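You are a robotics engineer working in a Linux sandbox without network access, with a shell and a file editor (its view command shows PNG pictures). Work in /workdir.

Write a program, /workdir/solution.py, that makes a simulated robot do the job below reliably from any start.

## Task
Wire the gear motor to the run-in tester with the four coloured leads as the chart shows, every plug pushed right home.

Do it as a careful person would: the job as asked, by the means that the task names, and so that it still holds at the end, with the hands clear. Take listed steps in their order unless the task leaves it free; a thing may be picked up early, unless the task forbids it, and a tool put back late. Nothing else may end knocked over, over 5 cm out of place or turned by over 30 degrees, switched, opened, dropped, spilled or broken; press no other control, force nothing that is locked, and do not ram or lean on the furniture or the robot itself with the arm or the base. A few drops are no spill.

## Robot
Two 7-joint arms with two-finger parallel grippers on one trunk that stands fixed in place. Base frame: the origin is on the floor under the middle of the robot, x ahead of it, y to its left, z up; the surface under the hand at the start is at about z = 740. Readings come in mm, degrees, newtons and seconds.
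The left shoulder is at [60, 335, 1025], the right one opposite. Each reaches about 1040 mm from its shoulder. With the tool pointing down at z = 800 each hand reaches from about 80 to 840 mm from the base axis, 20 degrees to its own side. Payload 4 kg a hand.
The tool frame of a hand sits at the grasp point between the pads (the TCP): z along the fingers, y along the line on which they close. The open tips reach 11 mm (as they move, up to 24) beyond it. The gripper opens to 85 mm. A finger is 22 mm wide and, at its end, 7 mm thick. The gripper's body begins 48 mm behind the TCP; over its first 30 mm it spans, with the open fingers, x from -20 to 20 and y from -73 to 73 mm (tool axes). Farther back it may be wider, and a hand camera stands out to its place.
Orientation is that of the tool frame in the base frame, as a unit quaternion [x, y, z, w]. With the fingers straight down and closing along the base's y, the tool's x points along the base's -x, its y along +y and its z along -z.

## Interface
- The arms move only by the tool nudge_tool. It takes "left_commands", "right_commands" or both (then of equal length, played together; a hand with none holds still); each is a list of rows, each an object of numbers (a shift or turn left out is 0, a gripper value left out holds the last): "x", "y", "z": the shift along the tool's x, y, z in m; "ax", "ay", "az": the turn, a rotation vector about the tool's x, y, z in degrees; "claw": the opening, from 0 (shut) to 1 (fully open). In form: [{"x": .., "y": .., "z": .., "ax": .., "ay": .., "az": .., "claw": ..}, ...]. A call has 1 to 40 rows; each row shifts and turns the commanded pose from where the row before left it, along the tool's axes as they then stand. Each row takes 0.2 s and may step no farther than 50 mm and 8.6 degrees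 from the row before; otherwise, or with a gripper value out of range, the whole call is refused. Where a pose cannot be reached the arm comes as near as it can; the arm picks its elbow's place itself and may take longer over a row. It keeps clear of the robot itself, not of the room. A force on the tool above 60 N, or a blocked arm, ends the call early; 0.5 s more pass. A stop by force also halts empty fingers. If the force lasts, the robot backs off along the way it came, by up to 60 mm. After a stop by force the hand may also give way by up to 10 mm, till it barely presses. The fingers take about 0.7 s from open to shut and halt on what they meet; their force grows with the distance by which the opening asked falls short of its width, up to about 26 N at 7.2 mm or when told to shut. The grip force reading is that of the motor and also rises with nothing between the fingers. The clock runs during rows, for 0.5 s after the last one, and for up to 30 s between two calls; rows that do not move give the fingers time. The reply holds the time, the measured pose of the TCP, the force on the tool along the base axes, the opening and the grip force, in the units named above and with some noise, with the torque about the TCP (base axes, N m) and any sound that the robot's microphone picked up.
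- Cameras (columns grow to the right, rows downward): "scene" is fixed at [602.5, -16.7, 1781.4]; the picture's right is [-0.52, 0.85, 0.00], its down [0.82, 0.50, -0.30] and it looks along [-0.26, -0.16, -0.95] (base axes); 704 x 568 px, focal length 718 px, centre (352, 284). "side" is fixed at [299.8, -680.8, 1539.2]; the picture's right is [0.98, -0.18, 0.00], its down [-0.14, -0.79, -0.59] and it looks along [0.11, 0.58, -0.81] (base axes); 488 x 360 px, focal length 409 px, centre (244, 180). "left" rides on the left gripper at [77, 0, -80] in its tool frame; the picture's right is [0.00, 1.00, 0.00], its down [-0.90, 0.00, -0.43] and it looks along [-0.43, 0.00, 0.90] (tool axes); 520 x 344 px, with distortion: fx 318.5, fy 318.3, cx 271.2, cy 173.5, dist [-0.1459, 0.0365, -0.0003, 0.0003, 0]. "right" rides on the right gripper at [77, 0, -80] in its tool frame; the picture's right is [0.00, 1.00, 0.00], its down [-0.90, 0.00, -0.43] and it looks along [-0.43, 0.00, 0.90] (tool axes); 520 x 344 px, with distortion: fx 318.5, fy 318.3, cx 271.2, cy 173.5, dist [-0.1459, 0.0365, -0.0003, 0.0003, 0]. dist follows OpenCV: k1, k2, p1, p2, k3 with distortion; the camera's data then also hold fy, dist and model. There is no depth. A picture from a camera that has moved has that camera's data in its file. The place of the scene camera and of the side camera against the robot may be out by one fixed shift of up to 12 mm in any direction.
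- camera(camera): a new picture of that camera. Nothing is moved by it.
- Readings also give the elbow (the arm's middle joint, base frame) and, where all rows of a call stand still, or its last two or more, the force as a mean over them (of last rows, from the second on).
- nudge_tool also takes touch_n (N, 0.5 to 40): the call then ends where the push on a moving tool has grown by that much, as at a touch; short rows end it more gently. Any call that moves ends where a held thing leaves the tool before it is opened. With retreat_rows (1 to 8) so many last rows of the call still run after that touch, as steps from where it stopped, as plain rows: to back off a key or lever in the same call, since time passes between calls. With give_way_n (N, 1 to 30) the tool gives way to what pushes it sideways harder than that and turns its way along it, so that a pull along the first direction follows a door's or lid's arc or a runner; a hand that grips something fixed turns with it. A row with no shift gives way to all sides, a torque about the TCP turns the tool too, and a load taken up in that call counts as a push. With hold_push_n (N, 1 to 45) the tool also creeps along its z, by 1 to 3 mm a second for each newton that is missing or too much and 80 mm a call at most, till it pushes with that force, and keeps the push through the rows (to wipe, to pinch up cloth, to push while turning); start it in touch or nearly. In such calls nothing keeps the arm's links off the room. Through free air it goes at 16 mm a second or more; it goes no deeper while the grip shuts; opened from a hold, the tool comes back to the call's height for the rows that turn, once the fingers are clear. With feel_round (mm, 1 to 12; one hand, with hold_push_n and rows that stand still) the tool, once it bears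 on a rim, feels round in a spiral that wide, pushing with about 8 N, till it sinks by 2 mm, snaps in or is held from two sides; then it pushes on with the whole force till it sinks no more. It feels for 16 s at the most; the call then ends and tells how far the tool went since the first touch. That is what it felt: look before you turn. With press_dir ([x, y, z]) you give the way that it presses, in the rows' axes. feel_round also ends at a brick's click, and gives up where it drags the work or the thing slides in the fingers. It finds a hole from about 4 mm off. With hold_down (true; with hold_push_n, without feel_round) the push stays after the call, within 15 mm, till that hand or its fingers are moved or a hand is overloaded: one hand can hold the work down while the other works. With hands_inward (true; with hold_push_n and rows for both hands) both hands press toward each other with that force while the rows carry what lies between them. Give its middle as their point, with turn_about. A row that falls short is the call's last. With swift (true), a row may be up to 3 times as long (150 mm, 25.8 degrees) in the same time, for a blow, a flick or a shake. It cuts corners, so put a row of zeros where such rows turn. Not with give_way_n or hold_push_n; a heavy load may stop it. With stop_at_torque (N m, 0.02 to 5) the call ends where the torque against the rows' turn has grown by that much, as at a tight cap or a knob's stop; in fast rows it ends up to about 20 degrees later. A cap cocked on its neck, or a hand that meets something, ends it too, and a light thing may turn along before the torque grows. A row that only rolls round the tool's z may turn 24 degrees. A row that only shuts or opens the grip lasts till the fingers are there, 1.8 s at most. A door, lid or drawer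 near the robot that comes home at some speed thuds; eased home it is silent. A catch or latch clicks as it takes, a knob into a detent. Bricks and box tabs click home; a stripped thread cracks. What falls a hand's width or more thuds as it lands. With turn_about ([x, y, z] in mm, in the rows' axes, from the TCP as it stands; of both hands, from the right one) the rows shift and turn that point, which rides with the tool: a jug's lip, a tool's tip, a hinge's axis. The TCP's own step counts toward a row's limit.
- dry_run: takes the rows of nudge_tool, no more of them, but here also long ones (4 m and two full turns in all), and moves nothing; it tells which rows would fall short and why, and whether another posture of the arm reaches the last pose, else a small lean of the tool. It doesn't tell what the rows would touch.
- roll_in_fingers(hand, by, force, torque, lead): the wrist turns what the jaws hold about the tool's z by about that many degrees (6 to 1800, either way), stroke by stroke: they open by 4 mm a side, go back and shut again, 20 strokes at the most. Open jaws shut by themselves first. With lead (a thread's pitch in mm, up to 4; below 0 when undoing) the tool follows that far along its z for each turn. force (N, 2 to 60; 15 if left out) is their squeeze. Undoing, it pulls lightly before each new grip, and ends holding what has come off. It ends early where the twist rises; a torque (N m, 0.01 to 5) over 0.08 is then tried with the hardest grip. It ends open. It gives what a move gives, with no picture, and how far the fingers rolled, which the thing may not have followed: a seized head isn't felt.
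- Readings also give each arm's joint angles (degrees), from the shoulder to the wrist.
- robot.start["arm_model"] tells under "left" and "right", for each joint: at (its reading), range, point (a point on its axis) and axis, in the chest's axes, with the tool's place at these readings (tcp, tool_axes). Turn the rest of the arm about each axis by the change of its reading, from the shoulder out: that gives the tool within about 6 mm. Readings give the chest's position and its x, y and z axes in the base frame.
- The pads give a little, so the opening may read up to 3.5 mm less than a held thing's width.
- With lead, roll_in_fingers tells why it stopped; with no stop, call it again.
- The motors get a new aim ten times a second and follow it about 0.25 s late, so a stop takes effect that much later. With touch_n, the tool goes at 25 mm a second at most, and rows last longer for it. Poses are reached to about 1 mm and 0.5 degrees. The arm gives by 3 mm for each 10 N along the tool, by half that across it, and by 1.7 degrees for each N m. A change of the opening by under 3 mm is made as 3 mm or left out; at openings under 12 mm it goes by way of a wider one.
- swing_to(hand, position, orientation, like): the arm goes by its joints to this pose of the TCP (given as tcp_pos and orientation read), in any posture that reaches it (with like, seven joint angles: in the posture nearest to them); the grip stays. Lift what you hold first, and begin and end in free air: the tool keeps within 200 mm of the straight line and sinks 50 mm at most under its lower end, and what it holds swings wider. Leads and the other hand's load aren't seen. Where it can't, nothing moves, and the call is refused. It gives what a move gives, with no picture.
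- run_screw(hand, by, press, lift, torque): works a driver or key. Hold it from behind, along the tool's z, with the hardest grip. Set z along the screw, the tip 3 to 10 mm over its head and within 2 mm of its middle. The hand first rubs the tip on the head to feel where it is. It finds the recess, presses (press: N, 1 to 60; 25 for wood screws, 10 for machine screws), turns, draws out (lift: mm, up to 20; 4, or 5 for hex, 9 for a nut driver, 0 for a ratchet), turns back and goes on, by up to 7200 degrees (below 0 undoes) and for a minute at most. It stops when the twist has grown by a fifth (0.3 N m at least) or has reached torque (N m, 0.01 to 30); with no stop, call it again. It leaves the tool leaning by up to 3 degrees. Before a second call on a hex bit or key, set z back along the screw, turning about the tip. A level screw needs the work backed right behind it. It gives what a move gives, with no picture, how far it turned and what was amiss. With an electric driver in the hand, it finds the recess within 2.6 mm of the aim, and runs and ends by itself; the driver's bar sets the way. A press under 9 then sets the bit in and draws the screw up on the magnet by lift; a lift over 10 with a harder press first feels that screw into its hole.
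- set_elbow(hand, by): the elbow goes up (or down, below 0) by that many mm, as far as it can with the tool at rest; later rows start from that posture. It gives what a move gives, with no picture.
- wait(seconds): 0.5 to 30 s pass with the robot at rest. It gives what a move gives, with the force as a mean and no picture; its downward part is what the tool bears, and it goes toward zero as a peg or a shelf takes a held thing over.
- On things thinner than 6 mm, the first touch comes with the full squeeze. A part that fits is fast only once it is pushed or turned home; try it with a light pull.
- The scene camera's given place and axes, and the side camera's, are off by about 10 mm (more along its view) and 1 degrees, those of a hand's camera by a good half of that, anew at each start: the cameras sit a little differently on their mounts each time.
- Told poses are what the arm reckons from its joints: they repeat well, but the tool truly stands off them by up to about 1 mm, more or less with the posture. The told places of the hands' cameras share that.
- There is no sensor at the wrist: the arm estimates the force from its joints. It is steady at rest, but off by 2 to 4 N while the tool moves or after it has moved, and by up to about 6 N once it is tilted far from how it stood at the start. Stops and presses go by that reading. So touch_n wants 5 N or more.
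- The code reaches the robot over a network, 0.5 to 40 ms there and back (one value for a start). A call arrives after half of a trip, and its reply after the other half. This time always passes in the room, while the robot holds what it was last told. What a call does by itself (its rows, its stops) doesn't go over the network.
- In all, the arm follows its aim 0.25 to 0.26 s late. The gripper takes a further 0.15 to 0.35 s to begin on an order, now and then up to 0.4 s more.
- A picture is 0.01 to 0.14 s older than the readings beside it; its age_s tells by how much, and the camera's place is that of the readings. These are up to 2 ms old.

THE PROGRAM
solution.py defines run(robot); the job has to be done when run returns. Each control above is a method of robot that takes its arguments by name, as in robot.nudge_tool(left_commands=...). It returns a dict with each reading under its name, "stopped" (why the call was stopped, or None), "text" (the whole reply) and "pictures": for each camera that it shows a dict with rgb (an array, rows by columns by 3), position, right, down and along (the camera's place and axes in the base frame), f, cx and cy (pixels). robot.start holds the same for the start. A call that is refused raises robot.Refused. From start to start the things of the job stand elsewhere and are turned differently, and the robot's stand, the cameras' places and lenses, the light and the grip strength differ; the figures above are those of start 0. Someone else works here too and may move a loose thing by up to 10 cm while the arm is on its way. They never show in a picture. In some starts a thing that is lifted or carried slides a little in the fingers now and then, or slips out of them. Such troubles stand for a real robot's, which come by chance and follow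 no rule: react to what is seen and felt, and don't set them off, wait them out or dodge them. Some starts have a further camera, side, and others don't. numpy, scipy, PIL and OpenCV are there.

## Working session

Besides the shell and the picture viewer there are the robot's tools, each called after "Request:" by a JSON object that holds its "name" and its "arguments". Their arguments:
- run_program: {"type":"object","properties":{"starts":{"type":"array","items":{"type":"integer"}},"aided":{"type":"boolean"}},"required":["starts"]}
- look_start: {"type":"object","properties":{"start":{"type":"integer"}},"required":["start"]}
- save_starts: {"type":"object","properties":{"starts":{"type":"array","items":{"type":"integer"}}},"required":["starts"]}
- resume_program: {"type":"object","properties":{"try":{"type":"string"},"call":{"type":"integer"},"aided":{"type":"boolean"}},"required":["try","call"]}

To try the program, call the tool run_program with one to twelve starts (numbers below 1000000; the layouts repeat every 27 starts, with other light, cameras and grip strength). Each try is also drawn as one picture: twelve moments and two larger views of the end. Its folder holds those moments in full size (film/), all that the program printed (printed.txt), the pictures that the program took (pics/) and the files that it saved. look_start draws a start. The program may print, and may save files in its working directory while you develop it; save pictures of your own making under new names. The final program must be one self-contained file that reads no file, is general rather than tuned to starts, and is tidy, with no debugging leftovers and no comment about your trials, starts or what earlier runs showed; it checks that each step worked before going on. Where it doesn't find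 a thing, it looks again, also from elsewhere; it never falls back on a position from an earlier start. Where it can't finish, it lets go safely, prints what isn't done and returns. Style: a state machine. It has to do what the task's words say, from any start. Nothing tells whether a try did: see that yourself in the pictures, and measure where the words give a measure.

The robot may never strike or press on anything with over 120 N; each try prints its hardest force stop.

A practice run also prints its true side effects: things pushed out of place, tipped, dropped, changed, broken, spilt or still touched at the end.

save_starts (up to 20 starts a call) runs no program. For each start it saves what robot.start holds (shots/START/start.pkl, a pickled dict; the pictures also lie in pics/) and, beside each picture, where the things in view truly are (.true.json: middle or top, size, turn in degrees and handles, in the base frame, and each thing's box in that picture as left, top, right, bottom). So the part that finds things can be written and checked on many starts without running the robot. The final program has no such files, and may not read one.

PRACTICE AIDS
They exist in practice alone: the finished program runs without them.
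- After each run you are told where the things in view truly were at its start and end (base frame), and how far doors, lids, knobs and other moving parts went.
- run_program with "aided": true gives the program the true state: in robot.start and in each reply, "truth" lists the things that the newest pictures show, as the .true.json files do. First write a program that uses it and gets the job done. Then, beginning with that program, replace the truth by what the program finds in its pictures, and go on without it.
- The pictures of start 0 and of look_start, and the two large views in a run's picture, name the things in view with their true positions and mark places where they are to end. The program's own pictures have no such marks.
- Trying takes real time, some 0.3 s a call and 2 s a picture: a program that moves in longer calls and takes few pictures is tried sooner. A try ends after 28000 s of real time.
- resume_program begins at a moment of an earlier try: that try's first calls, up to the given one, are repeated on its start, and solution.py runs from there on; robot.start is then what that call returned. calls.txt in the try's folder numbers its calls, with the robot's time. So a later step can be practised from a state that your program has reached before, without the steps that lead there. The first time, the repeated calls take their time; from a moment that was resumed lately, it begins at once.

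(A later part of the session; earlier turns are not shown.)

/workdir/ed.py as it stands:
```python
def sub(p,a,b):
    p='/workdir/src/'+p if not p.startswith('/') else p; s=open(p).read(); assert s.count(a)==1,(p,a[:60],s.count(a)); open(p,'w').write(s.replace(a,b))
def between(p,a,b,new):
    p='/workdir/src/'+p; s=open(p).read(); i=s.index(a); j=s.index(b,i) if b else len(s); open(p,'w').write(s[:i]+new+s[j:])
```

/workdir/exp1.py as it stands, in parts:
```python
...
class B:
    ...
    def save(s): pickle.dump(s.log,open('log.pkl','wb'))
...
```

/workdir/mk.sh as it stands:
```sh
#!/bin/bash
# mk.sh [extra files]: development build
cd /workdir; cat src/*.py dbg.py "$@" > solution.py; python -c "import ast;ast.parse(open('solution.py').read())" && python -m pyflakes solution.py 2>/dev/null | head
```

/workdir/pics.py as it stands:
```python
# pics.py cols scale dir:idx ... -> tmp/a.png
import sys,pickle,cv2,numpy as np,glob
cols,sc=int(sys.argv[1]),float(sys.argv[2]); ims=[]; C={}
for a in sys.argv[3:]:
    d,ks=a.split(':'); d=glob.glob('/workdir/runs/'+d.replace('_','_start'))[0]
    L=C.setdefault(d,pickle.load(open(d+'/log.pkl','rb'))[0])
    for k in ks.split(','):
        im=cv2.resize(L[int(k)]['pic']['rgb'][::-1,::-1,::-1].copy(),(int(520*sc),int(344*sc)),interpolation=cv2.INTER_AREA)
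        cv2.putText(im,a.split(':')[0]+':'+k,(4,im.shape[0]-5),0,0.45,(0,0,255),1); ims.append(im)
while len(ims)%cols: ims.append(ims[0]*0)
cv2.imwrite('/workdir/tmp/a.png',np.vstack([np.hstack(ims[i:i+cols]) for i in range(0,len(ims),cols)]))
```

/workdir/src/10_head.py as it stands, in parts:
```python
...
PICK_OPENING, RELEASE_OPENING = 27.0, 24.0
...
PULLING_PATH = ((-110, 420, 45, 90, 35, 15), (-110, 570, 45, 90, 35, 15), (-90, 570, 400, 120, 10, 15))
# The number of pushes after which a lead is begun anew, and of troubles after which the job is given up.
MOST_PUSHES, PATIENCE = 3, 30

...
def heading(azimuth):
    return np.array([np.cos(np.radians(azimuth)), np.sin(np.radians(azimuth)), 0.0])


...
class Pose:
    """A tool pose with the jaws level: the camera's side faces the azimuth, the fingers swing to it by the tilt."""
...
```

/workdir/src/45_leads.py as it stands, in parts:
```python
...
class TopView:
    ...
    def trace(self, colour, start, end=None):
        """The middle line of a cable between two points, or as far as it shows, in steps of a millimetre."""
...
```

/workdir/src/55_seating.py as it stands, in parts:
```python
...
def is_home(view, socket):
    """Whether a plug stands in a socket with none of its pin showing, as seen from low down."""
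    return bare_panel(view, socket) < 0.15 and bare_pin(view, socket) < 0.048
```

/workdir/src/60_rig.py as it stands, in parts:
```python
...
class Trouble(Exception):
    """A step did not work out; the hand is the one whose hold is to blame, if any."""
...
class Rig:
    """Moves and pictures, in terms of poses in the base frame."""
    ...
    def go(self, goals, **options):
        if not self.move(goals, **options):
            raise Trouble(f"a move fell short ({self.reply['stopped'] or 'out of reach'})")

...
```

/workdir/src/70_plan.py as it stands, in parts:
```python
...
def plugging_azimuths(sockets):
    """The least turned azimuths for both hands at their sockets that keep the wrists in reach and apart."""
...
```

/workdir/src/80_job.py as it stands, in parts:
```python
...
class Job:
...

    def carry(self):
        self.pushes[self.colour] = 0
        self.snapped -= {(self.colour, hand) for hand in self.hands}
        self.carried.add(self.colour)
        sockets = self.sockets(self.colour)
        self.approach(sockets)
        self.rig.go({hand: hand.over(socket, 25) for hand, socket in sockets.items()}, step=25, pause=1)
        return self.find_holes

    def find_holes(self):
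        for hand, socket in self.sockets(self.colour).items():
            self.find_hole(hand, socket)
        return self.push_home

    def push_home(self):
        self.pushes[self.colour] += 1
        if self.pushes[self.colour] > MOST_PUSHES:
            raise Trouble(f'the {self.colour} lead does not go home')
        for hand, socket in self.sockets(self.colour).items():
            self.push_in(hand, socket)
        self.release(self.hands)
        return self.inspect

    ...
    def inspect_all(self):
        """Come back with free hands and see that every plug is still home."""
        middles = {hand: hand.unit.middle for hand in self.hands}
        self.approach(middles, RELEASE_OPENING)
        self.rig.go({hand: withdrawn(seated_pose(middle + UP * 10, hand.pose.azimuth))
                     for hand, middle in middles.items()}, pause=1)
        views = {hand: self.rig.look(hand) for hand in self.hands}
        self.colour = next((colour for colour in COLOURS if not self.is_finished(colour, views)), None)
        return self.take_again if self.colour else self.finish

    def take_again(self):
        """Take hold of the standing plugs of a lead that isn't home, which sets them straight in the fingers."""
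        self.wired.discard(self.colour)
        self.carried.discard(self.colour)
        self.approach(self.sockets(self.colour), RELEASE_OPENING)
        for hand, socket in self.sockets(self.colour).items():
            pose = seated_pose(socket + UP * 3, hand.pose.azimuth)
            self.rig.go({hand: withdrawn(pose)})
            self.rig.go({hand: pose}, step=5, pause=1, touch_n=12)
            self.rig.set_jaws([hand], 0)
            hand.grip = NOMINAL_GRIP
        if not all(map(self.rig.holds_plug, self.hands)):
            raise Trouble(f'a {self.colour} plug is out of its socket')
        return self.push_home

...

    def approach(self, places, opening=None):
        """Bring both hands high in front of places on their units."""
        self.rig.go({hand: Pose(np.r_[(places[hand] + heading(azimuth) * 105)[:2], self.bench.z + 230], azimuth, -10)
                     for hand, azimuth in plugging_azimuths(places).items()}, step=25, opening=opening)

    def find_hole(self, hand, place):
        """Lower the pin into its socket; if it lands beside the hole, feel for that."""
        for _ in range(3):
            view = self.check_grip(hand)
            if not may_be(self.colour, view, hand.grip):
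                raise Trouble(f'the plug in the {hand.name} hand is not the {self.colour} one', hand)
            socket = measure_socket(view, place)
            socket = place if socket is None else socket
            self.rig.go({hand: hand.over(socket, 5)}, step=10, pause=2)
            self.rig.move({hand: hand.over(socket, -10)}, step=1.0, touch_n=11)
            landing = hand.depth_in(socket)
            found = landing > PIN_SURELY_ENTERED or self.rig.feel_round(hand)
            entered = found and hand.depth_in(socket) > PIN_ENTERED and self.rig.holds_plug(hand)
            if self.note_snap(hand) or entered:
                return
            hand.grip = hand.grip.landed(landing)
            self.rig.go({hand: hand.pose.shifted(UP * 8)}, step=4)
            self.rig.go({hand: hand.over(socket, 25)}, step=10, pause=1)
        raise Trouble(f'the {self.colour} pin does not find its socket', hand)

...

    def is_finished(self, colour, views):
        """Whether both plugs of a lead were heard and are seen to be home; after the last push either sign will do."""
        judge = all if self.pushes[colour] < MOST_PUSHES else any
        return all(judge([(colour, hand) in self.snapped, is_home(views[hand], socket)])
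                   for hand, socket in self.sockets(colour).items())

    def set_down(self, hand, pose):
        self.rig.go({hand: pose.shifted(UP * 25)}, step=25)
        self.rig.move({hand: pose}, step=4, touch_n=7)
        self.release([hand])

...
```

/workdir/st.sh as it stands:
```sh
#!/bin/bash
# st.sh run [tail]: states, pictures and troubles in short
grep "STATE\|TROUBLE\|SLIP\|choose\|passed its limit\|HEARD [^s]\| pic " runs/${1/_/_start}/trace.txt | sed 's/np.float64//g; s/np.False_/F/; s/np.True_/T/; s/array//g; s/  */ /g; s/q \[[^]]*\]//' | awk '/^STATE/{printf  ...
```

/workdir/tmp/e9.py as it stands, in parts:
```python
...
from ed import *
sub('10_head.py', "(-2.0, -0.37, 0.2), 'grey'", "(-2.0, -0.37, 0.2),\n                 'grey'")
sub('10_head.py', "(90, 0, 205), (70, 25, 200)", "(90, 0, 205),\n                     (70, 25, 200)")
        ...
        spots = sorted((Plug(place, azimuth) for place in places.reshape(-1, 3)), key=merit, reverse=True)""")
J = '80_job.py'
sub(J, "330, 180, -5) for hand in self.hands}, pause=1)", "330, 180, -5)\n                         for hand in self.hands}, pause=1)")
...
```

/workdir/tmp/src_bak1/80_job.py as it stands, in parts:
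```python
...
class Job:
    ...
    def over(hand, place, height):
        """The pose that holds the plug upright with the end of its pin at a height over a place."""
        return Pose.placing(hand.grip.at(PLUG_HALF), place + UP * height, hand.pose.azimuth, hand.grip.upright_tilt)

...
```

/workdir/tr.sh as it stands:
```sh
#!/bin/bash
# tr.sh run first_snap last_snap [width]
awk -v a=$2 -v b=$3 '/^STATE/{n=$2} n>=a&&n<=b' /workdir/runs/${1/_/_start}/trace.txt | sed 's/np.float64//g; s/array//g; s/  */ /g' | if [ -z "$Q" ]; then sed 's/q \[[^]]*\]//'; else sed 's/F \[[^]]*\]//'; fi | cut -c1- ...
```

```bash
cd /workdir && ./st.sh 036_222 | cut -c1-260 | tail -4; ./tr.sh 036_222 32 44 200
```

```text
    choose ('take_first', 'green', 'left', ([253.3, 180. , 744.9]), ([ 287.9, -364.1, 744.9]), F, {'grey': 2, 'green': 2})
 21:take_first(p45) 22:take_second(p47) 23:carry 24:find_holes(p49) 25:push_home 26:inspect(p51) 27:survey(p53) 28:g
    choose ('take_first', 'grey', 'right', ([ 357. , -355.1, 744.9]), None, F, {'grey': 2})
 29:take_first(p57) 30:draw_out 31:take_second(p59) 32:carry 33:find_holes(p61) 34:push_home 35:inspect(p63) 36:take_again 37:push_home 38:inspect(p65) 39:take_again 40:push_home 41:inspect(p67) 42:survey 43:inspect_all(p69) 44:finish 45:report
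STATE 32 carry 348.3 grey
 mv l 352.8 [323.3 56.7 969.9] 180 -10 err 0.5 0.3  F [0. 0.3 1.2] g 14.1 
 mv r 352.8 [ 338. -188.4 969.9] 170 -10 err 0.7 0.4  F [-0.7 -1.9 0.4] g 14.1 
 mv l 354.9 [411. 56.7 879.8] 180 -35 err 1.0 0.1  F [ 0.5 3. -0.4] g 14.1 
 mv r 354.9 [ 424.5 -203.6 938.7] 170 -35 err 0.7 0.4  F [-1.3 -1.2 1.4] g 14.1 
STATE 33 find_holes 354.9 grey
 pic 61 l
 measure_grip (([10.7, 0.5, 45.6]), (55.0))
 socket [0.4 0.4 0. ]
 mv l 356.6 [411.4 56.6 859.9] 180 -35 err 0.7 0.1  F [-0.1 1.8 2. ] g 14.1 
 mv l 359.5 [411.4 56.6 844.9] 180 -35 err 9.0 0.3  F [0.6 1. 0.8] g 14.1 stopped in row 12 (left hand): touch's lin !!! 
 depth_in 0.9
 feel_round (362.9, Pose(point=([409.4, 56.7, 843.7]), azimuth=(180.61751459409663), tilt=(-36.360795090382716)), 'stopped in row 3 (left hand): it sank and bears again, or is held from two sides; the
 depth_in 10.8
 pic 62 r
 measure_grip (([11.2, -0.3, 45.6]), (54.8))
 socket [ 0.3 -0. 0. ]
 mv r 364.4 [ 424.9 -203.4 918.7] 170 -35 err 0.2 0.3  F [-0.7 -2.1 1.4] g 14.1 
 mv r 368.1 [ 424.9 -203.4 903.7] 170 -35 err 2.6 0.2  F [-2.8 -1.8 5.2] g 14.1 
 depth_in 7.4
 depth_in 7.4
STATE 34 push_home 368.1 grey
 depth_in 10.8
 mv l 370.6 [407.7 59.6 829. ] 181 -36 err 10.1 1.3  F [-1.5 0. 21.1] g 14.1 !!! HEARD snap
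 depth_in 15.4
 mv l 372.0 [409.7 54.2 848.4] 181 -37 err 9.5 0.9  F [2.2 1.3 2.2] g 14.1 
 depth_in 7.4
 mv r 374.9 [ 423. -205.5 888.1] 170 -35 err 11.2 1.7  F [-6.1 -1. 29.8] g 14.1 !!! 
 depth_in 14.0
 mv r 376.2 [ 424. -204.1 897.1] 170 -37 err 1.7 0.5  F [-6.2 0. 34.6] g 14.1 
 depth_in 14.3
 mv r 377.8 [ 426.2 -201.5 911.3] 170 -37 err 12.3 1.2  F [-3. -0.4 7. ] g 14.1 !!! 
 set_jaws (24.0, [23.9, 23.9], '')
 mv l 380.8 [374. 55.8 864.1] 181 -37 err 1.2 0.6  F [1.8 1.6 1. ] g 23.9 
 mv r 380.8 [ 390.5 -197.5 924.2] 170 -36 err 3.1 0.6  F [ 0.4 -1.7 0.6] g 23.9 
STATE 35 inspect 380.8 grey
 pic 63 l
 pic 64 r
 bare_panel 0.0
 bare_pin -0.001
 bare_panel 0.0
 bare_pin 0.006
STATE 36 take_again 380.8 grey
 mv l 382.9 [323.3 56.7 969.9] 180 -10 err 0.9 0.4  F [ 0.9 1.8 -0.6] g 23.9 
 mv r 382.9 [ 338. -188.4 969.9] 170 -10 err 0.6 0.3  F [-0.5 0.4 0.6] g 23.9 
 mv l 384.7 [375.6 56.6 868.3] 180 -35 err 1.3 0.4  F [0.3 2.4 1.1] g 23.9 
 mv l 387.2 [410.6 56.7 843.3] 180 -35 err 0.5 0.3  F [1. 2. 1.1] g 23.9 
 set_jaws (0, [14.1], '')
 mv r 390.0 [ 389.4 -197.3 926.8] 170 -35 err 0.8 0.3  F [ 0. -2.3 1. ] g 23.9 
 mv r 392.6 [ 423.9 -203.5 901.8] 170 -35 err 0.6 0.5  F [-0.9 -2.1 0.7] g 23.9 
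 set_jaws (0, [14.1], '')
STATE 37 push_home 393.7 grey
 depth_in 13.2
 mv l 396.0 [409.2 59.6 830.7] 180 -35 err 12.4 1.0  F [-2.8 1.9 22.6] g 14.1 !!! 
 depth_in 13.2
 mv l 397.4 [410. 57.4 840.7] 180 -36 err 2.0 0.4  F [-3.8 2.5 26.9] g 14.1 
 depth_in 13.2
 mv l 398.7 [409.9 57.4 840.6] 180 -36 err 2.0 0.2  F [-3.1 1.8 31.4] g 14.1 
 depth_in 13.4
 mv l 400.4 [412.3 52.4 858.1] 180 -36 err 15.8 1.5  F [1. 1.9 1.3] g 14.1 !!! 
 depth_in 13.5
 mv r 402.8 [ 421.4 -205.3 889.3] 170 -35 err 11.3 1.1  F [-3.3 -2.4 23.9] g 14.1 !!! 
 depth_in 14.1
 mv r 404.1 [ 422.6 -204.1 898.4] 170 -36 err 1.9 0.6  F [-1.3 -2.1 27.7] g 14.1 
 depth_in 14.1
 mv r 405.4 [ 422.4 -204.1 898.2] 170 -36 err 2.1 0.3  F [-1.8 -1.7 31.5] g 14.1 
 depth_in 14.2
 mv r 407.2 [ 425.3 -200. 914.7] 170 -37 err 14.0 1.7  F [ 1.4 -1. 2.6] g 14.1 !!! 
 set_jaws (24.0, [23.9, 23.9], '')
 mv l 409.6 [376.3 56.2 867.8] 180 -35 err 0.4 0.3  F [1.5 1. 0.1] g 23.9 
 mv r 409.6 [ 389.4 -197.1 926.1] 170 -35 err 1.7 0.2  F [-1.2 -1.5 -0.6] g 23.9 
STATE 38 inspect 409.6 grey
 pic 65 l
 pic 66 r
 bare_panel 0.0
 bare_pin 0.007
 bare_panel 0.0
 bare_pin 0.004
STATE 39 take_again 409.6 grey
 mv l 411.7 [323.3 56.7 969.9] 180 -10 err 0.5 0.2  F [ 0.8 1.9 -0.6] g 23.9 
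 mv r 411.7 [ 338. -188.4 969.9] 170 -10 err 1.3 0.3  F [-0.5 0. -0.3] g 23.9 
 mv l 413.5 [375.6 56.6 868.3] 180 -35 err 1.0 0.3  F [-0.6 1.1 1.3] g 23.9 
 mv l 416.0 [410.6 56.7 843.3] 180 -35 err 1.2 0.5  F [-0.6 1. 1.6] g 23.9 
 set_jaws (0, [14.1], '')
 mv r 419.1 [ 389.4 -197.6 926.8] 170 -35 err 1.1 0.5  F [-0.4 -1.8 -0.4] g 23.9 
 mv r 421.6 [ 423.9 -203.6 901.8] 170 -35 err 1.0 0.2  F [-0.5 -1.9 0.2] g 23.9 
 set_jaws (0, [14.1], '')
STATE 40 push_home 422.9 grey
 depth_in 13.6
 mv l 425.2 [409.7 59.1 830.7] 180 -35 err 11.8 1.1  F [-0.6 2.6 24.4] g 14.1 !!! 
 depth_in 13.6
 mv l 426.6 [410.3 57.7 840.3] 180 -36 err 2.1 0.3  F [-1.3 2.4 29.1] g 14.1 
 depth_in 13.6
 mv l 427.9 [410.2 57.4 840.2] 180 -36 err 1.9 0.6  F [-2.4 1.6 33.7] g 14.1 
 depth_in 13.6
 mv l 429.6 [412. 54.1 857.5] 180 -37 err 14.9 1.5  F [1.8 1.1 0. ] g 14.1 !!! 
 depth_in 13.0
 mv r 432.0 [ 421.3 -206.8 889.3] 170 -35 err 12.7 1.6  F [-0.6 -1. 25.4] g 14.1 !!! 
 depth_in 12.9
 mv r 433.3 [ 423. -204.2 899.4] 170 -36 err 1.9 0.3  F [-1.4 -1.1 29.2] g 14.1 
 depth_in 13.2
 mv r 434.6 [ 423. -204.1 899.1] 170 -37 err 1.9 0.4  F [-1.3 -1.1 33.2] g 14.1 
 depth_in 13.3
 mv r 436.4 [ 426.6 -199.5 916.5] 170 -37 err 15.3 1.8  F [-0.1 -3.5 3.1] g 14.1 !!! 
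 set_jaws (24.0, [23.9, 23.9], '')
 mv l 438.8 [376.3 56. 867.8] 180 -36 err 1.6 0.4  F [1.1 0.9 0.4] g 23.9 
 mv r 438.8 [ 390. -196.9 926.7] 170 -35 err 1.1 0.2  F [ 0.5 -1.2 1.2] g 23.9 
STATE 41 inspect 438.8 grey
 pic 67 l
 pic 68 r
 bare_panel 0.0
 bare_pin 0.001
 bare_panel 0.0
 bare_pin 0.024
STATE 42 survey 438.8 grey
 mv l 441.0 [324.9 56.9 979.9] 180 -5 err 0.4 0.2  F [0.3 2.4 0.9] g 23.9 
 mv r 441.0 [ 324.9 -197.4 979.9] 170 -5 err 1.0 0.3  F [ 0.4 -0.4 -0.3] g 23.9 
 mv l 445.2 [ 380. 480. 1060.] 180 0 err 2.0 0.3  F [ 1. -0.4 0.9] g 85.3 
 mv r 445.2 [ 380. -480. 1060.] 180 0 err 2.0 0.5  F [-0.2 -0.4 0.6] g 85.3 
 swing ('right', 446.6, [-84.0, 28.0, -87.0, 95.0, -152.0, -84.0, -6.0])
STATE 43 inspect_all 446.6 grey
 mv l 451.4 [323.3 75.7 969.9] 180 -10 err 0.7 0.2  F [0.4 0.4 0.6] g 23.9 
 mv r 451.4 [ 340.1 -198.4 969.9] 165 -10 err 2.0 0.4  F [-0.2 -1.5 0.7] g 24.4 
 mv l 453.4 [375.6 75.5 875.3] 180 -35 err 0.9 0.3  F [-0.4 2.6 1.5] g 23.9 
 mv r 453.4 [ 390.5 -211.8 933.8] 165 -35 err 0.8 0.4  F [-0.7 -1.4 1. ] g 24.4 
 pic 69 l
 pic 70 r
 bare_panel 0.0
 bare_pin 0.004
 bare_panel 0.0
 bare_pin 0.019
 bare_panel 0.0
 bare_pin 0.005
 bare_panel 0.0
 bare_pin 0.016
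 bare_panel 0.0
 bare_pin 0.001
 bare_panel 0.0
 bare_pin 0.017
 bare_panel 0.0
 bare_pin 0.006
 bare_panel 0.0
 bare_pin 0.004
STATE 44 finish 453.4 None
 set_jaws (24.0, [23.9], '')
 mv l 457.2 [340.6 75.5 901.2] 180 -35 err 0.6 0.2  F [-0.4 1.8 0.6] g 23.9 
 mv l 459.3 [324.9 75.1 979.9] 180 -5 err 0.3 0.3  F [ 1. -0.2 -0.3] g 23.9 
 mv l 463.4 [ 380. 480. 1060.] 180 0 err 1.4 0.2  F [0.3 0.9 1.8] g 85.3 
 set_jaws (24.0, [24.4], '')
 mv r 465.4 [ 357. -202.4 959.4] 165 -35 err 0.4 0.1  F [-0.7 -1.8 0.4] g 24.4 
 mv r 467.3 [ 324.9 -202.4 979.9] 165 -5 err 0.7 0.2  F [ 0.1 -1.5 0. ] g 24.4 
 mv r 470.8 [ 380. -480. 1060.] 180 0 err 1.2 0.3  F [ 0.4 -0.1 0.1] g 85.3 
 mv l 471.7 [ 324.9 479.2 1058.9] 180 0 err 0.4 0.3  F [0.7 1.1 0.1] g 85.3 
 mv r 471.7 [ 324.9 -481. 1059.5] 180 0 err 1.7 0.5  F [-0.5 0. 1. ] g 85.3 
 mv l 472.7 [ 380. 480. 1060.] 180 0 err 1.1 0.3  F [ 0.1 0.1 -0.6] g 85.3 
 mv r 472.7 [ 380. -480. 1060.] 180 0 err 1.3 0.5  F [-0.8 -0.2 1.4] g 85.3 
```

```bash
cd /workdir && python pics.py 2 1.5 036_222:62,64,68,70; ls runs/036_start222 runs/036_start222/film; grep -n "grey" runs/036_start222/*.txt | grep -v trace | cut -c1-300 | head
```

```text
runs/036_start222:
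calls.txt
film
film.png
log.pkl
pics
printed.txt
solution.py
trace.txt

runs/036_start222/film:
00_0s.png
01_35s.png
02_63s.png
03_83s.png
04_106s.png
05_134s.png
06_170s.png
07_213s.png
08_265s.png
09_313s.png
10_388s.png
11_473s.png
runs/036_start222/printed.txt:2:draw_out:grey take_again:grey take_again:grey | wired 4 t 472.7
```

View /workdir/tmp/a.png

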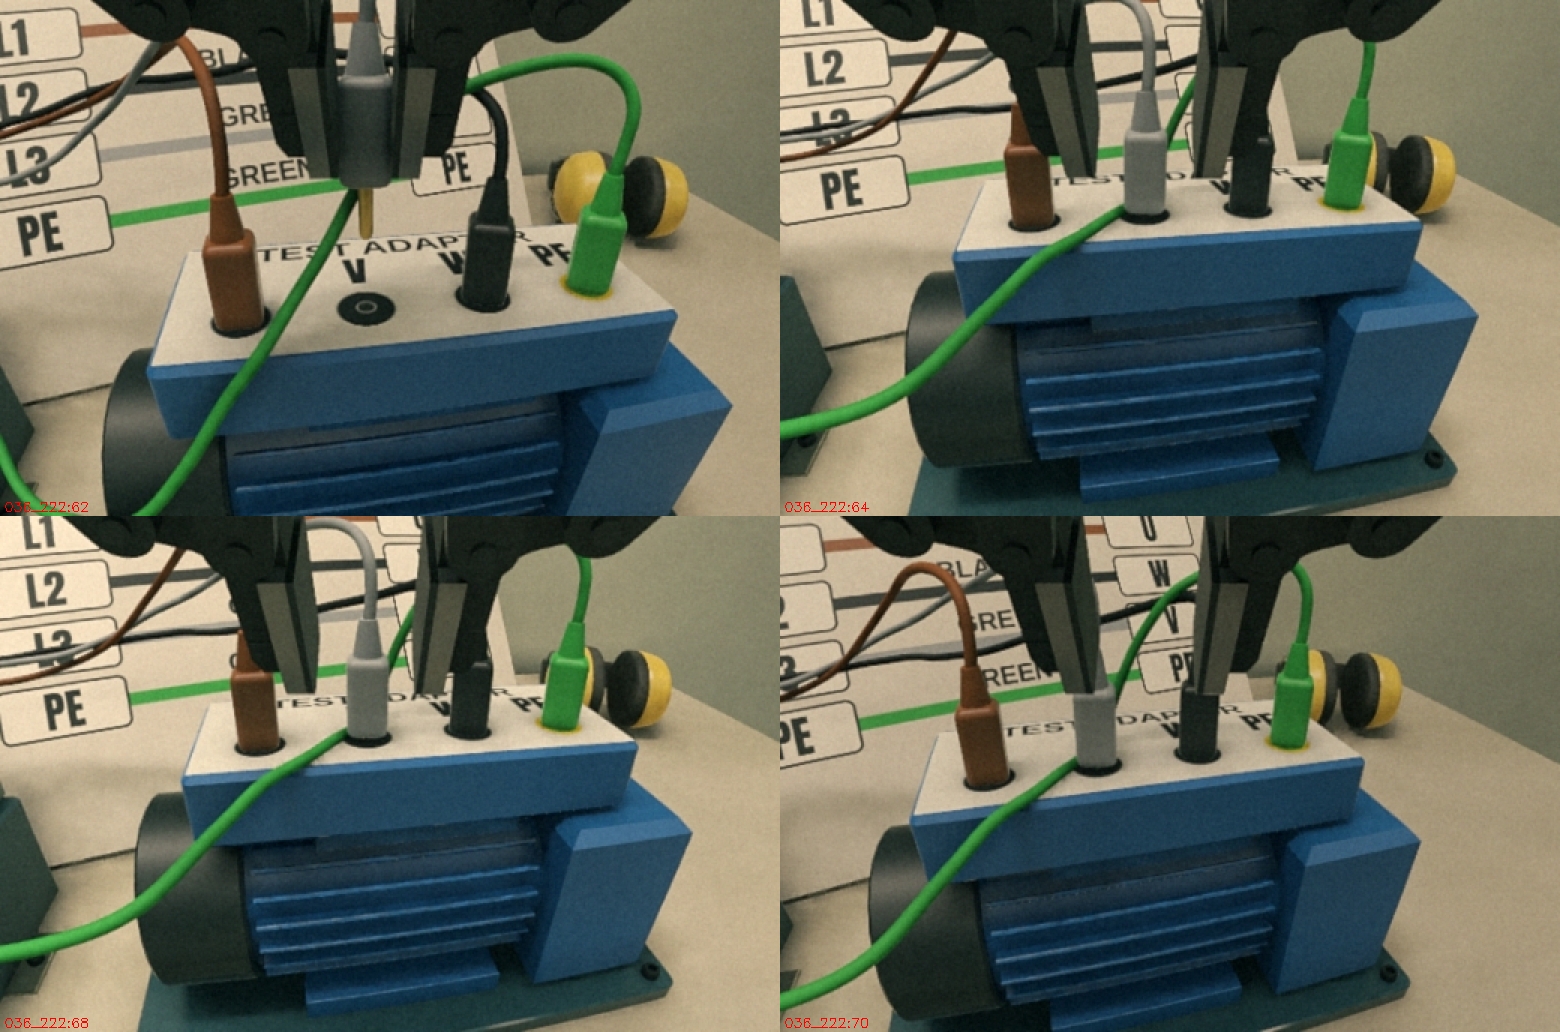

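```bash
cd /workdir && python - <<'EOF'
from PIL import Image
ims=[Image.open(f'runs/036_start{s}/film/{n}') for s,n in [(222,'09_313s.png'),(222,'11_473s.png')]]
import glob
ims+=[Image.open(sorted(glob.glob(f'runs/036_start{s}/film/11*'))[0]) for s in (216,224,217,221)]
print([i.size for i in ims])
w,h=ims[0].size
o=Image.new('RGB',(w*3,h*2))
for k,i in enumerate(ims): o.paste(i,((k%3)*w,(k//3)*h))
o.thumbnail((1700,1700)); o.save('tmp/a.png')
EOF
```

```text
[(640, 400), (640, 400), (640, 400), (640, 400), (640, 400), (640, 400)]
```

View /workdir/tmp/a.png

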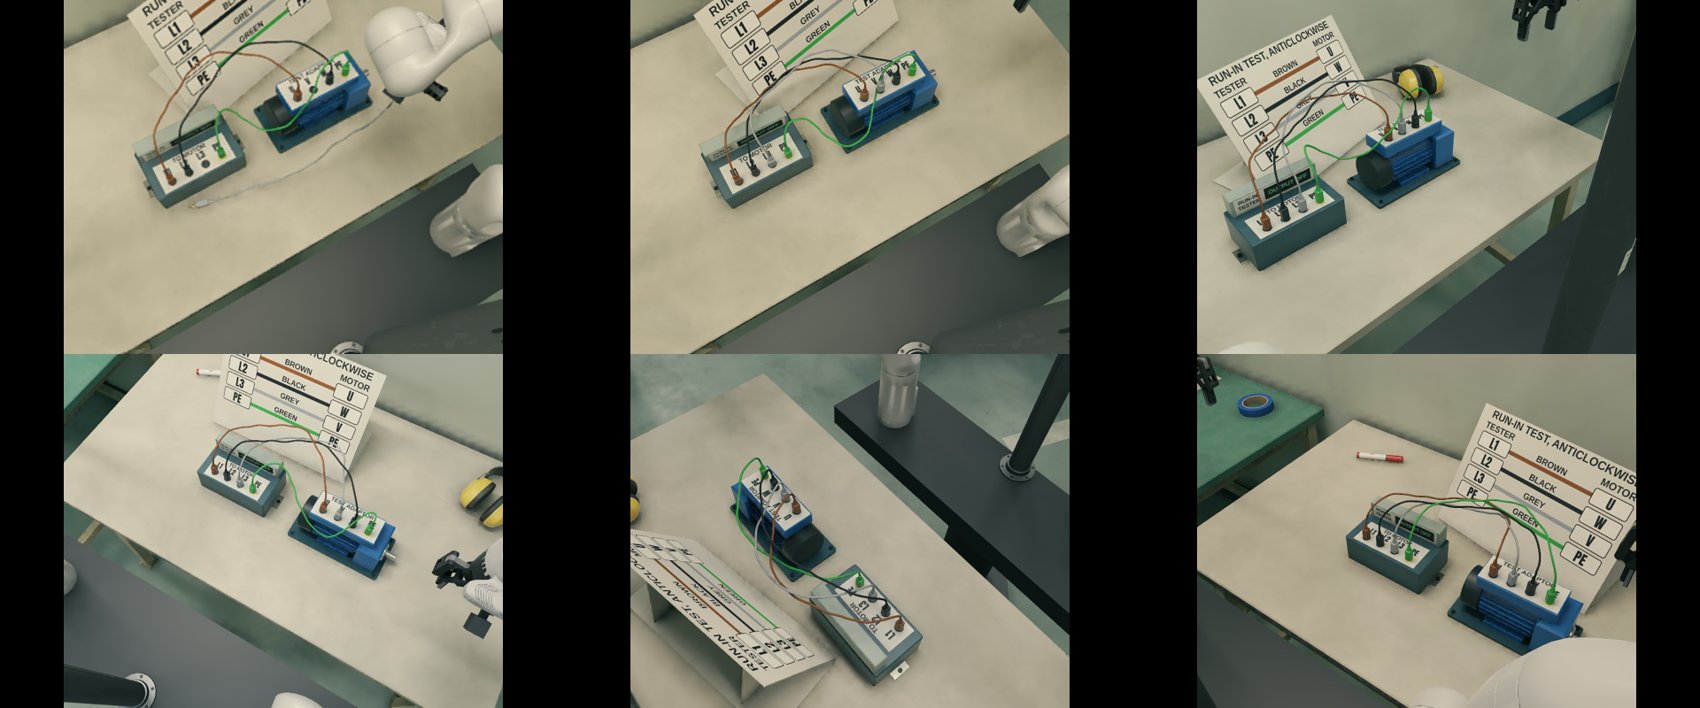

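```bash
cd /workdir && cat rs.py tmp/stop.py; ls runs/036_start222/pics | head -5; python - <<'EOF'
import glob,json
for s in (216,218,220,222,223,224,219):
    print(s, [p.split('/')[-1] for p in glob.glob(f'/workdir/runs/036_start{s}/pics/*side*')][:2])
EOF
grep -h "choose" runs/036_start2*/trace.txt | cut -c1-50 | awk '{print $3}' | xargs -n4
```

```text
# rs.py try snap_index [state] [extra files]: build solution.py to resume at a snapshot
import sys,pickle,base64,subprocess
d,k=sys.argv[1],int(sys.argv[2]); rest=sys.argv[3:]
s=dict(pickle.load(open(d+'/log.pkl','rb'))[1][k])
if rest and not rest[0].endswith('.py'): s['state']=rest.pop(0)
open('/workdir/tmp/resume.py','w').write('\nRESUME = %r\n'%base64.b64encode(pickle.dumps(s)).decode())
subprocess.run(['/workdir/mk.sh','/workdir/tmp/resume.py']+rest)
calls=[l.split() for l in open(d+'/calls.txt') if l[0].isdigit()]
print(s['state'],'call',[c for c in calls if c[3] not in ('camera','dry_run') and float(c[1])<=s['time']+0.06][-1])

Job.survey = lambda self: None
Job.survey.__name__ = 'survey'
000_left.json
000_left.png
000_right.json
000_right.png
000_scene.json
216 ['000_side.json', '000_side.png']
218 ['000_side.json', '000_side.png']
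220 ['000_side.json', '000_side.png']
222 ['000_side.json', '000_side.png']
223 ['000_side.json', '000_side.png']
224 ['000_side.json', '000_side.png']
219 ['000_side.json', '000_side.png']
brown, grey, green, black,
green, brown, grey, black,
grey, brown, green, black,
brown, black, grey, green,
brown, grey, black, green,
brown, black, grey, green,
brown, black, green, grey,
brown, black, grey, green,
black, green, grey, brown,
black, green, brown, grey,
grey, black, green, grey,
brown, black, green, brown,
grey,
```

```bash
cd /workdir && cat > tmp/watch.py <<'EOF'

_mv0 = Rig.move
_N = [0]
def _mvw(self, goals, *a, **k):
    ok = _mv0(self, goals, *a, **k)
    if _CUR['state'] in ('carry',) or (_CUR['state'] == 'push_home' and len(goals) == 2):
        ims = [self.robot.camera(camera=c)['pictures'][c]['rgb'] for c in ('scene', 'side') if c in self.robot.start['pictures'] or c == 'scene' or True]
        for c, im in zip(('scene', 'side'), ims): cv2.imwrite('w%d_%s.png' % (_N[0], c), np.asarray(im)[..., ::-1])
        _N[0] += 1
    return ok
Rig.move = _mvw
EOF
cat > tmp/wv.py <<'EOF'
import sys,glob
from PIL import Image
d=sorted(glob.glob('/workdir/runs/'+sys.argv[1]+'*'))[-1]
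A=[Image.open(p) for p in sorted(glob.glob(d+'/w*_scene.png'))]; B=[Image.open(p) for p in sorted(glob.glob(d+'/w*_side.png'))]
n=len(A); w=min(560,1800//n)
o=Image.new('RGB',(w*n,int(w*0.81)+int(w*0.74)))
for k,(a,b) in enumerate(zip(A,B)):
    o.paste(a.resize((w,int(w*0.81)),Image.LANCZOS),(k*w,0)); o.paste(b.resize((w,int(w*0.74)),Image.LANCZOS),(k*w,int(w*0.81)))
o.save('/workdir/tmp/a.png')
EOF
python rs.py runs/036_start222 23 tmp/watch.py tmp/stop.py
```

```text
carry call ['218', '252.6', 's', 'nudge_tool']
```

Request:
{"name": "resume_program", "arguments": {"try": "runs/036_start222", "call": 218}}

```text
start 222: the program ran to its end; ended at 281 s after 24 calls; force stops 0; side effects: none; picture: runs/037_start222/film.png
truly, at the start (base frame, mm): brown test lead middle [320.0, -94.0, 743.0]; brown test plug middle [315.0, 179.0, 747.0], turned 77.0 degrees; brown test plug middle [325.0, -367.0, 747.0], turned 96.0 degrees; black test lead middle [228.0, -48.0, 743.0]; black test plug middle [218.0, 225.0, 747.0], turned 78.0 degrees; black test plug middle [239.0, -321.0, 747.0], turned 97.0 degrees; grey test lead middle [373.0, -84.0, 743.0]; grey test plug middle [389.0, 189.0, 747.0], turned 80.0 degrees; grey test plug middle [357.0, -356.0, 747.0], turned 78.0 degrees; green test lead middle [271.0, -92.0, 743.0]; green test plug middle [254.0, 181.0, 747.0], turned 79.0 degrees; green test plug middle [288.0, -364.0, 747.0], turned 98.0 degrees; wiring chart middle [677.0, -160.0, 873.0], turned -76.0 degrees
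truly, at the end (base frame, mm): brown test lead middle [502.0, -10.0, 934.0]; brown test plug middle [429.0, 132.0, 822.0], turned 5.0 degrees; brown test plug middle [441.0, -168.0, 880.0], turned -180.0 degrees; black test lead middle [490.0, -68.0, 941.0]; black test plug middle [429.0, 94.0, 822.0], turned 0.0 degrees; black test plug middle [441.0, -243.0, 880.0], turned 159.0 degrees; grey test lead middle [373.0, -84.0, 743.0]; grey test plug middle [389.0, 189.0, 747.0], turned 81.0 degrees; grey test plug middle [356.0, -356.0, 747.0], turned 80.0 degrees; green test lead middle [443.0, -125.0, 876.0]; green test plug middle [429.0, 18.0, 822.0], turned 0.0 degrees; green test plug middle [441.0, -282.0, 880.0], turned 151.0 degrees; wiring chart middle [677.0, -160.0, 873.0], turned -76.0 degrees; ear defenders middle [755.0, -525.0, 781.0], turned -110.0 degrees
 | wired 3 t 280.4
```

```bash
cd /workdir && python tmp/wv.py 037
```

```text
(no output)
```

View /workdir/tmp/a.png

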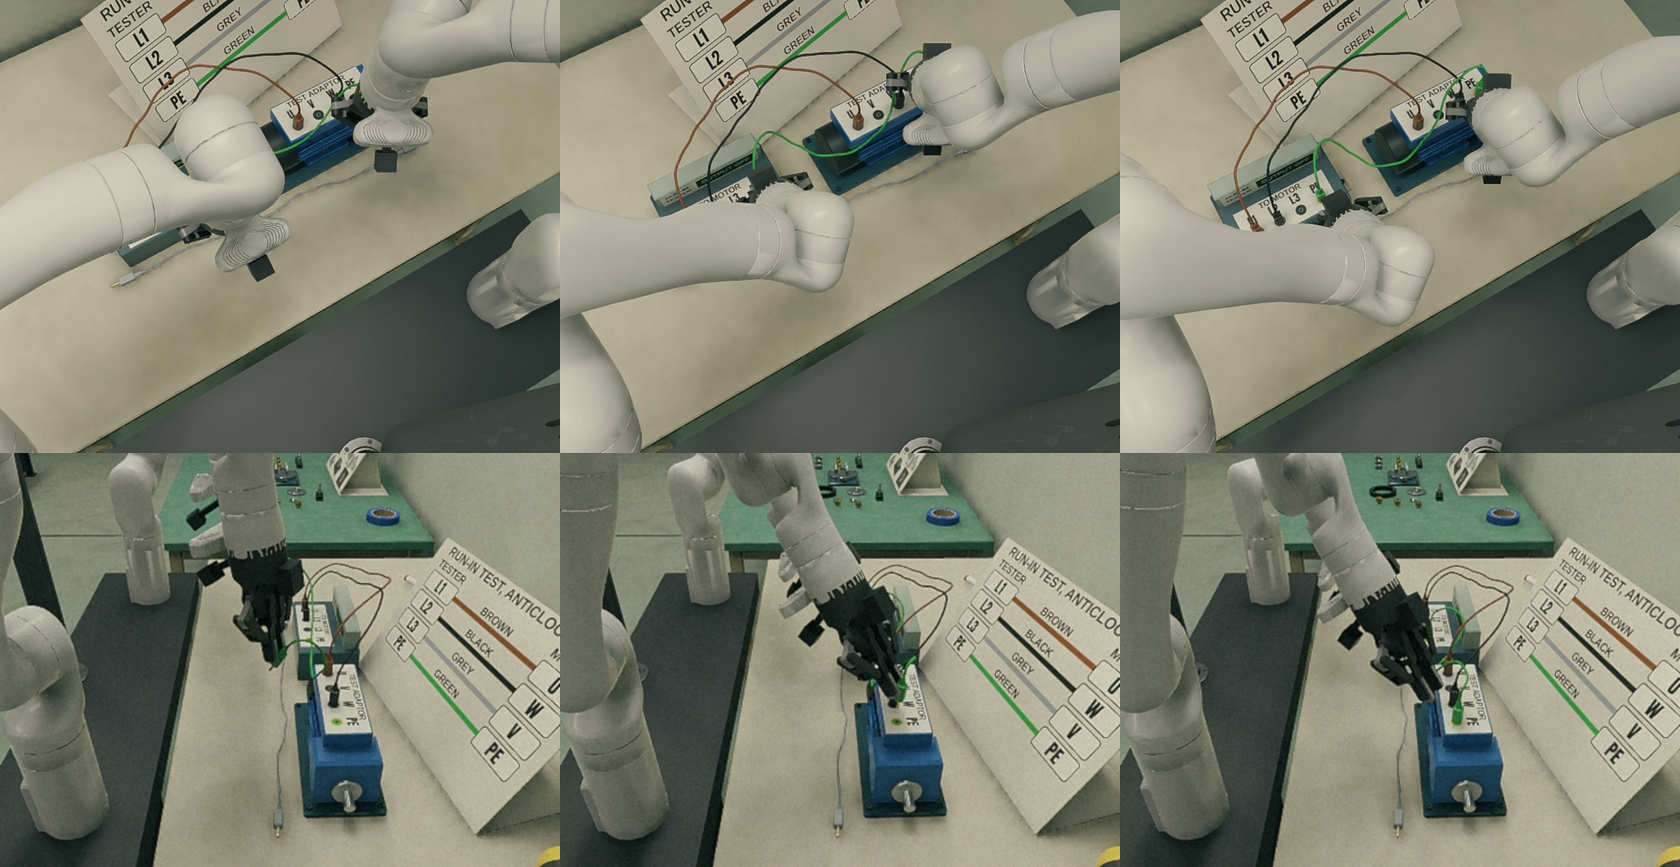

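```bash
cd /workdir && python - <<'EOF'
from ed import *
J='80_job.py'
between(J, "    def carry(self):", "    def find_holes(self):", '''    def carry(self):
        """Lift the cable high over the units, so that it comes to lie behind the sockets and not across them."""
        self.pushes[self.colour] = 0
        self.snapped -= {(self.colour, hand) for hand in self.hands}
        self.carried.add(self.colour)
        sockets = self.sockets(self.colour)
        self.approach(sockets, CARRYING_PATH)
        self.rig.go({hand: hand.over(socket, 25) for hand, socket in sockets.items()}, step=25, pause=1)
        return self.find_holes

''')
between(J, "    def approach(self, places", "    def find_hole(self, hand", '''    def approach(self, places, path=REACHING_PATH, opening=None):
        """Bring both hands before places on their units."""
        azimuths = plugging_azimuths(places)
        for before, up, tilt in path:
            self.rig.go({hand: Pose(np.r_[(places[hand] + heading(azimuth) * before)[:2], self.bench.z + up], azimuth, tilt)
                         for hand, azimuth in azimuths.items()}, step=25, opening=opening)

''')
sub(J, "self.approach(middles, RELEASE_OPENING)", "self.approach(middles, opening=RELEASE_OPENING)")
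sub(J, "self.approach(self.sockets(self.colour), RELEASE_OPENING)", "self.approach(self.sockets(self.colour), opening=RELEASE_OPENING)")
sub('10_head.py', "# The number of pushes", """# The ways to the sockets, with free hands and with a lead: before the socket, above the bench, tilt.
REACHING_PATH = ((105, 230, -10),)
CARRYING_PATH = ((105, 400, -10), (0, 400, -10), (45, 250, -25))
# The number of pushes""")
EOF
python rs.py runs/036_start222 23 tmp/watch.py tmp/stop.py
```

```text
carry call ['218', '252.6', 's', 'nudge_tool']
```

Request:
{"name": "resume_program", "arguments": {"try": "runs/036_start222", "call": 218}}

```text
start 222: the program ran to its end; ended at 285 s after 32 calls; force stops 0; side effects: none; picture: runs/038_start222/film.png
truly, at the start (base frame, mm): brown test lead middle [320.0, -94.0, 743.0]; brown test plug middle [315.0, 179.0, 747.0], turned 77.0 degrees; brown test plug middle [325.0, -367.0, 747.0], turned 96.0 degrees; black test lead middle [228.0, -48.0, 743.0]; black test plug middle [218.0, 225.0, 747.0], turned 78.0 degrees; black test plug middle [239.0, -321.0, 747.0], turned 97.0 degrees; grey test lead middle [373.0, -84.0, 743.0]; grey test plug middle [389.0, 189.0, 747.0], turned 80.0 degrees; grey test plug middle [357.0, -356.0, 747.0], turned 78.0 degrees; green test lead middle [271.0, -92.0, 743.0]; green test plug middle [254.0, 181.0, 747.0], turned 79.0 degrees; green test plug middle [288.0, -364.0, 747.0], turned 98.0 degrees; wiring chart middle [677.0, -160.0, 873.0], turned -76.0 degrees
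truly, at the end (base frame, mm): brown test lead middle [503.0, -11.0, 933.0]; brown test plug middle [429.0, 132.0, 822.0], turned 5.0 degrees; brown test plug middle [441.0, -168.0, 880.0], turned -180.0 degrees; black test lead middle [489.0, -69.0, 940.0]; black test plug middle [429.0, 94.0, 822.0], turned 0.0 degrees; black test plug middle [441.0, -243.0, 880.0], turned 157.0 degrees; grey test lead middle [373.0, -84.0, 743.0]; grey test plug middle [389.0, 189.0, 747.0], turned 81.0 degrees; grey test plug middle [356.0, -356.0, 747.0], turned 80.0 degrees; green test lead middle [493.0, -126.0, 951.0]; green test plug middle [429.0, 18.0, 822.0], turned 0.0 degrees; green test plug middle [442.0, -282.0, 880.0], turned 149.0 degrees; wiring chart middle [677.0, -160.0, 873.0], turned -76.0 degrees; ear defenders middle [755.0, -525.0, 781.0], turned -110.0 degrees
 | wired 3 t 285.2
```

```bash
cd /workdir && python tmp/wv.py 038
```

```text
(no output)
```

View /workdir/tmp/a.png

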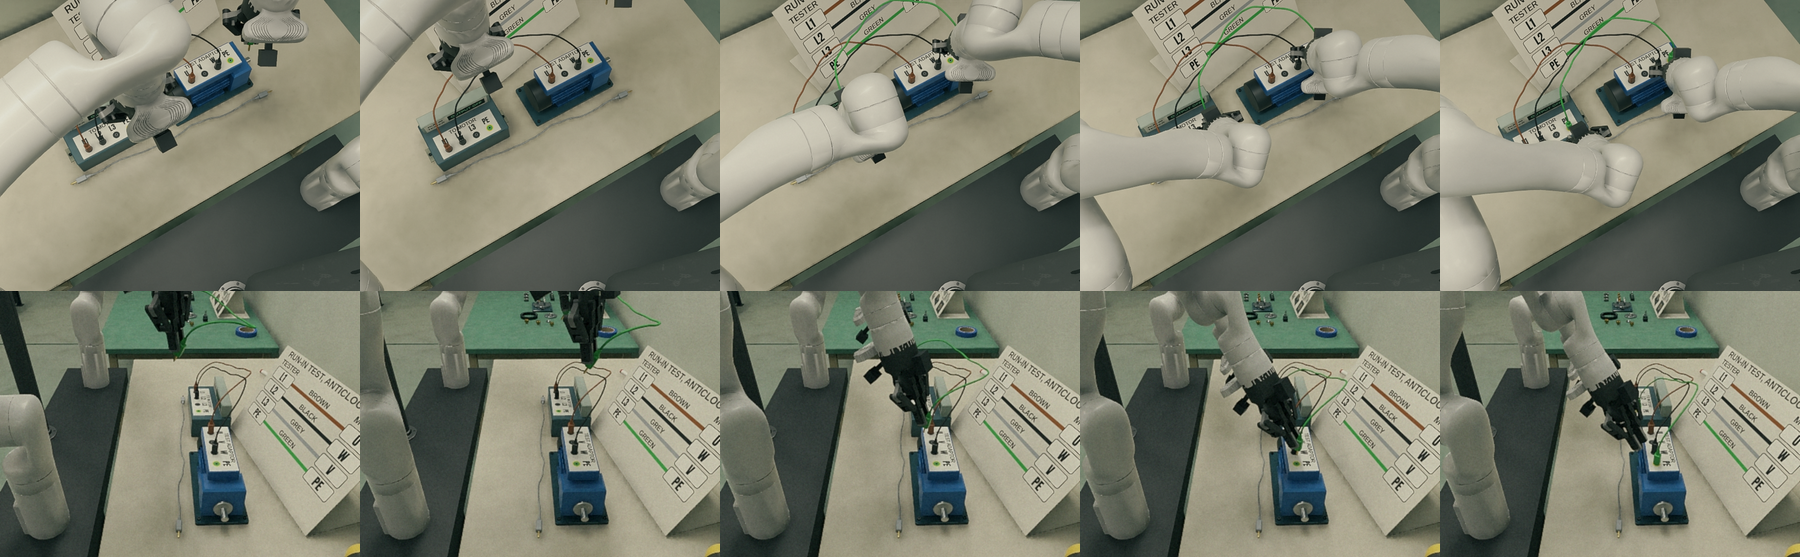

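```bash
cd /workdir && python - <<'EOF'
import glob,re,collections
C=collections.Counter()
for p in sorted(glob.glob('runs/03[0-6]_*/trace.txt')):
    st=None; n=0
    for l in open(p):
        if l.startswith('STATE'):
            if st=='push_home' and prev=='find_holes':
                C['snaps%d'%n]+=1
                if n<2: print(p,hdr.strip())
            prev=st; st=l.split()[2]; n=0; hdr=l
        m=re.search(r'HEARD (.*)',l)
        if m:
            C[st,m.group(1)[:30]]+=1
            n+= 'snap' in m.group(1)
for k,v in sorted(C.items(),key=str): print(k,v)
EOF
```

```text
runs/033_start139/trace.txt STATE 41 push_home 505.2 green
runs/033_start141/trace.txt STATE 45 push_home 479.5 grey
runs/035_start150/trace.txt STATE 33 push_home 349.4 brown
runs/035_start154/trace.txt STATE 33 push_home 346.1 green
runs/036_start222/trace.txt STATE 34 push_home 368.1 grey
snaps0 1
snaps1 4
snaps2 190
('draw_out', 'thud') 3
('pull_free', 'thud') 1
('push_home', 'snap') 386
('regroup', 'pop') 2
('regroup', 'thud') 1
```

```bash
cd /workdir && python - <<'EOF'
from ed import *
J='80_job.py'
sub(J, "        self.pushes[self.colour] = 0\n", "        self.pushes.clear()\n")
between(J, "    def is_finished(self", "    def set_down(self", '''    def is_finished(self, colour, views):
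        """Whether both plugs of a lead were heard to snap and are seen to be home, or were just felt to be."""
        felt = self.pushes[colour] >= MOST_PUSHES
        return all((colour, hand) in self.snapped and (felt or is_home(views[hand], socket))
                   for hand, socket in self.sockets(colour).items())

''')
sub('10_head.py', "MOST_PUSHES, PATIENCE = 3, 30", "MOST_PUSHES, PATIENCE = 2, 30")
sub(J, """            raise Trouble(f'the {self.colour} lead does not go home')
""", """            stuck = next((hand for hand in self.hands if (self.colour, hand) not in self.snapped), None)
            raise Trouble(f'the {self.colour} lead does not go home', stuck)
""")
EOF
python rs.py runs/036_start222 39; cat > tmp/p2.py <<'EOF'

_r0 = _restore
def _restore(job, s):
    _r0(job, s); job.pushes['grey'] = 2; job.snapped.add(('grey', job.left))
EOF
python rs.py runs/036_start222 39 tmp/p2.py
```

```text
take_again call ['329', '409.6', 's', 'nudge_tool']
take_again call ['329', '409.6', 's', 'nudge_tool']
```

Request:
{"name": "resume_program", "arguments": {"try": "runs/036_start222", "call": 329}}

```text
start 222: the program ran to its end; ended at 586 s after 121 calls; force stops 0; side effects: none; picture: runs/039_start222/film.png
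truly, at the start (base frame, mm): brown test lead middle [320.0, -94.0, 743.0]; brown test plug middle [315.0, 179.0, 747.0], turned 77.0 degrees; brown test plug middle [325.0, -367.0, 747.0], turned 96.0 degrees; black test lead middle [228.0, -48.0, 743.0]; black test plug middle [218.0, 225.0, 747.0], turned 78.0 degrees; black test plug middle [239.0, -321.0, 747.0], turned 97.0 degrees; grey test lead middle [373.0, -84.0, 743.0]; grey test plug middle [389.0, 189.0, 747.0], turned 80.0 degrees; grey test plug middle [357.0, -356.0, 747.0], turned 78.0 degrees; green test lead middle [271.0, -92.0, 743.0]; green test plug middle [254.0, 181.0, 747.0], turned 79.0 degrees; green test plug middle [288.0, -364.0, 747.0], turned 98.0 degrees; wiring chart middle [677.0, -160.0, 873.0], turned -76.0 degrees
truly, at the end (base frame, mm): brown test lead middle [509.0, -16.0, 892.0]; brown test plug middle [429.0, 132.0, 822.0], turned 5.0 degrees; brown test plug middle [441.0, -168.0, 880.0], turned -180.0 degrees; black test lead middle [507.0, -74.0, 895.0]; black test plug middle [429.0, 94.0, 822.0], turned 0.0 degrees; black test plug middle [441.0, -244.0, 880.0], turned 159.0 degrees; grey test lead middle [516.0, -61.0, 901.0]; grey test plug middle [429.0, 56.0, 822.0], turned 90.0 degrees; grey test plug middle [441.0, -206.0, 880.0], turned 170.0 degrees; green test lead middle [441.0, -131.0, 873.0]; green test plug middle [429.0, 18.0, 822.0], turned 0.0 degrees; green test plug middle [441.0, -282.0, 880.0], turned 151.0 degrees; ear defenders middle [755.0, -525.0, 781.0], turned -110.0 degrees
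Trouble: the grey lead does not go home
All four leads are wired as the chart shows.
take_again:grey [439s] take_again:green | wired 4 t 585.7
```

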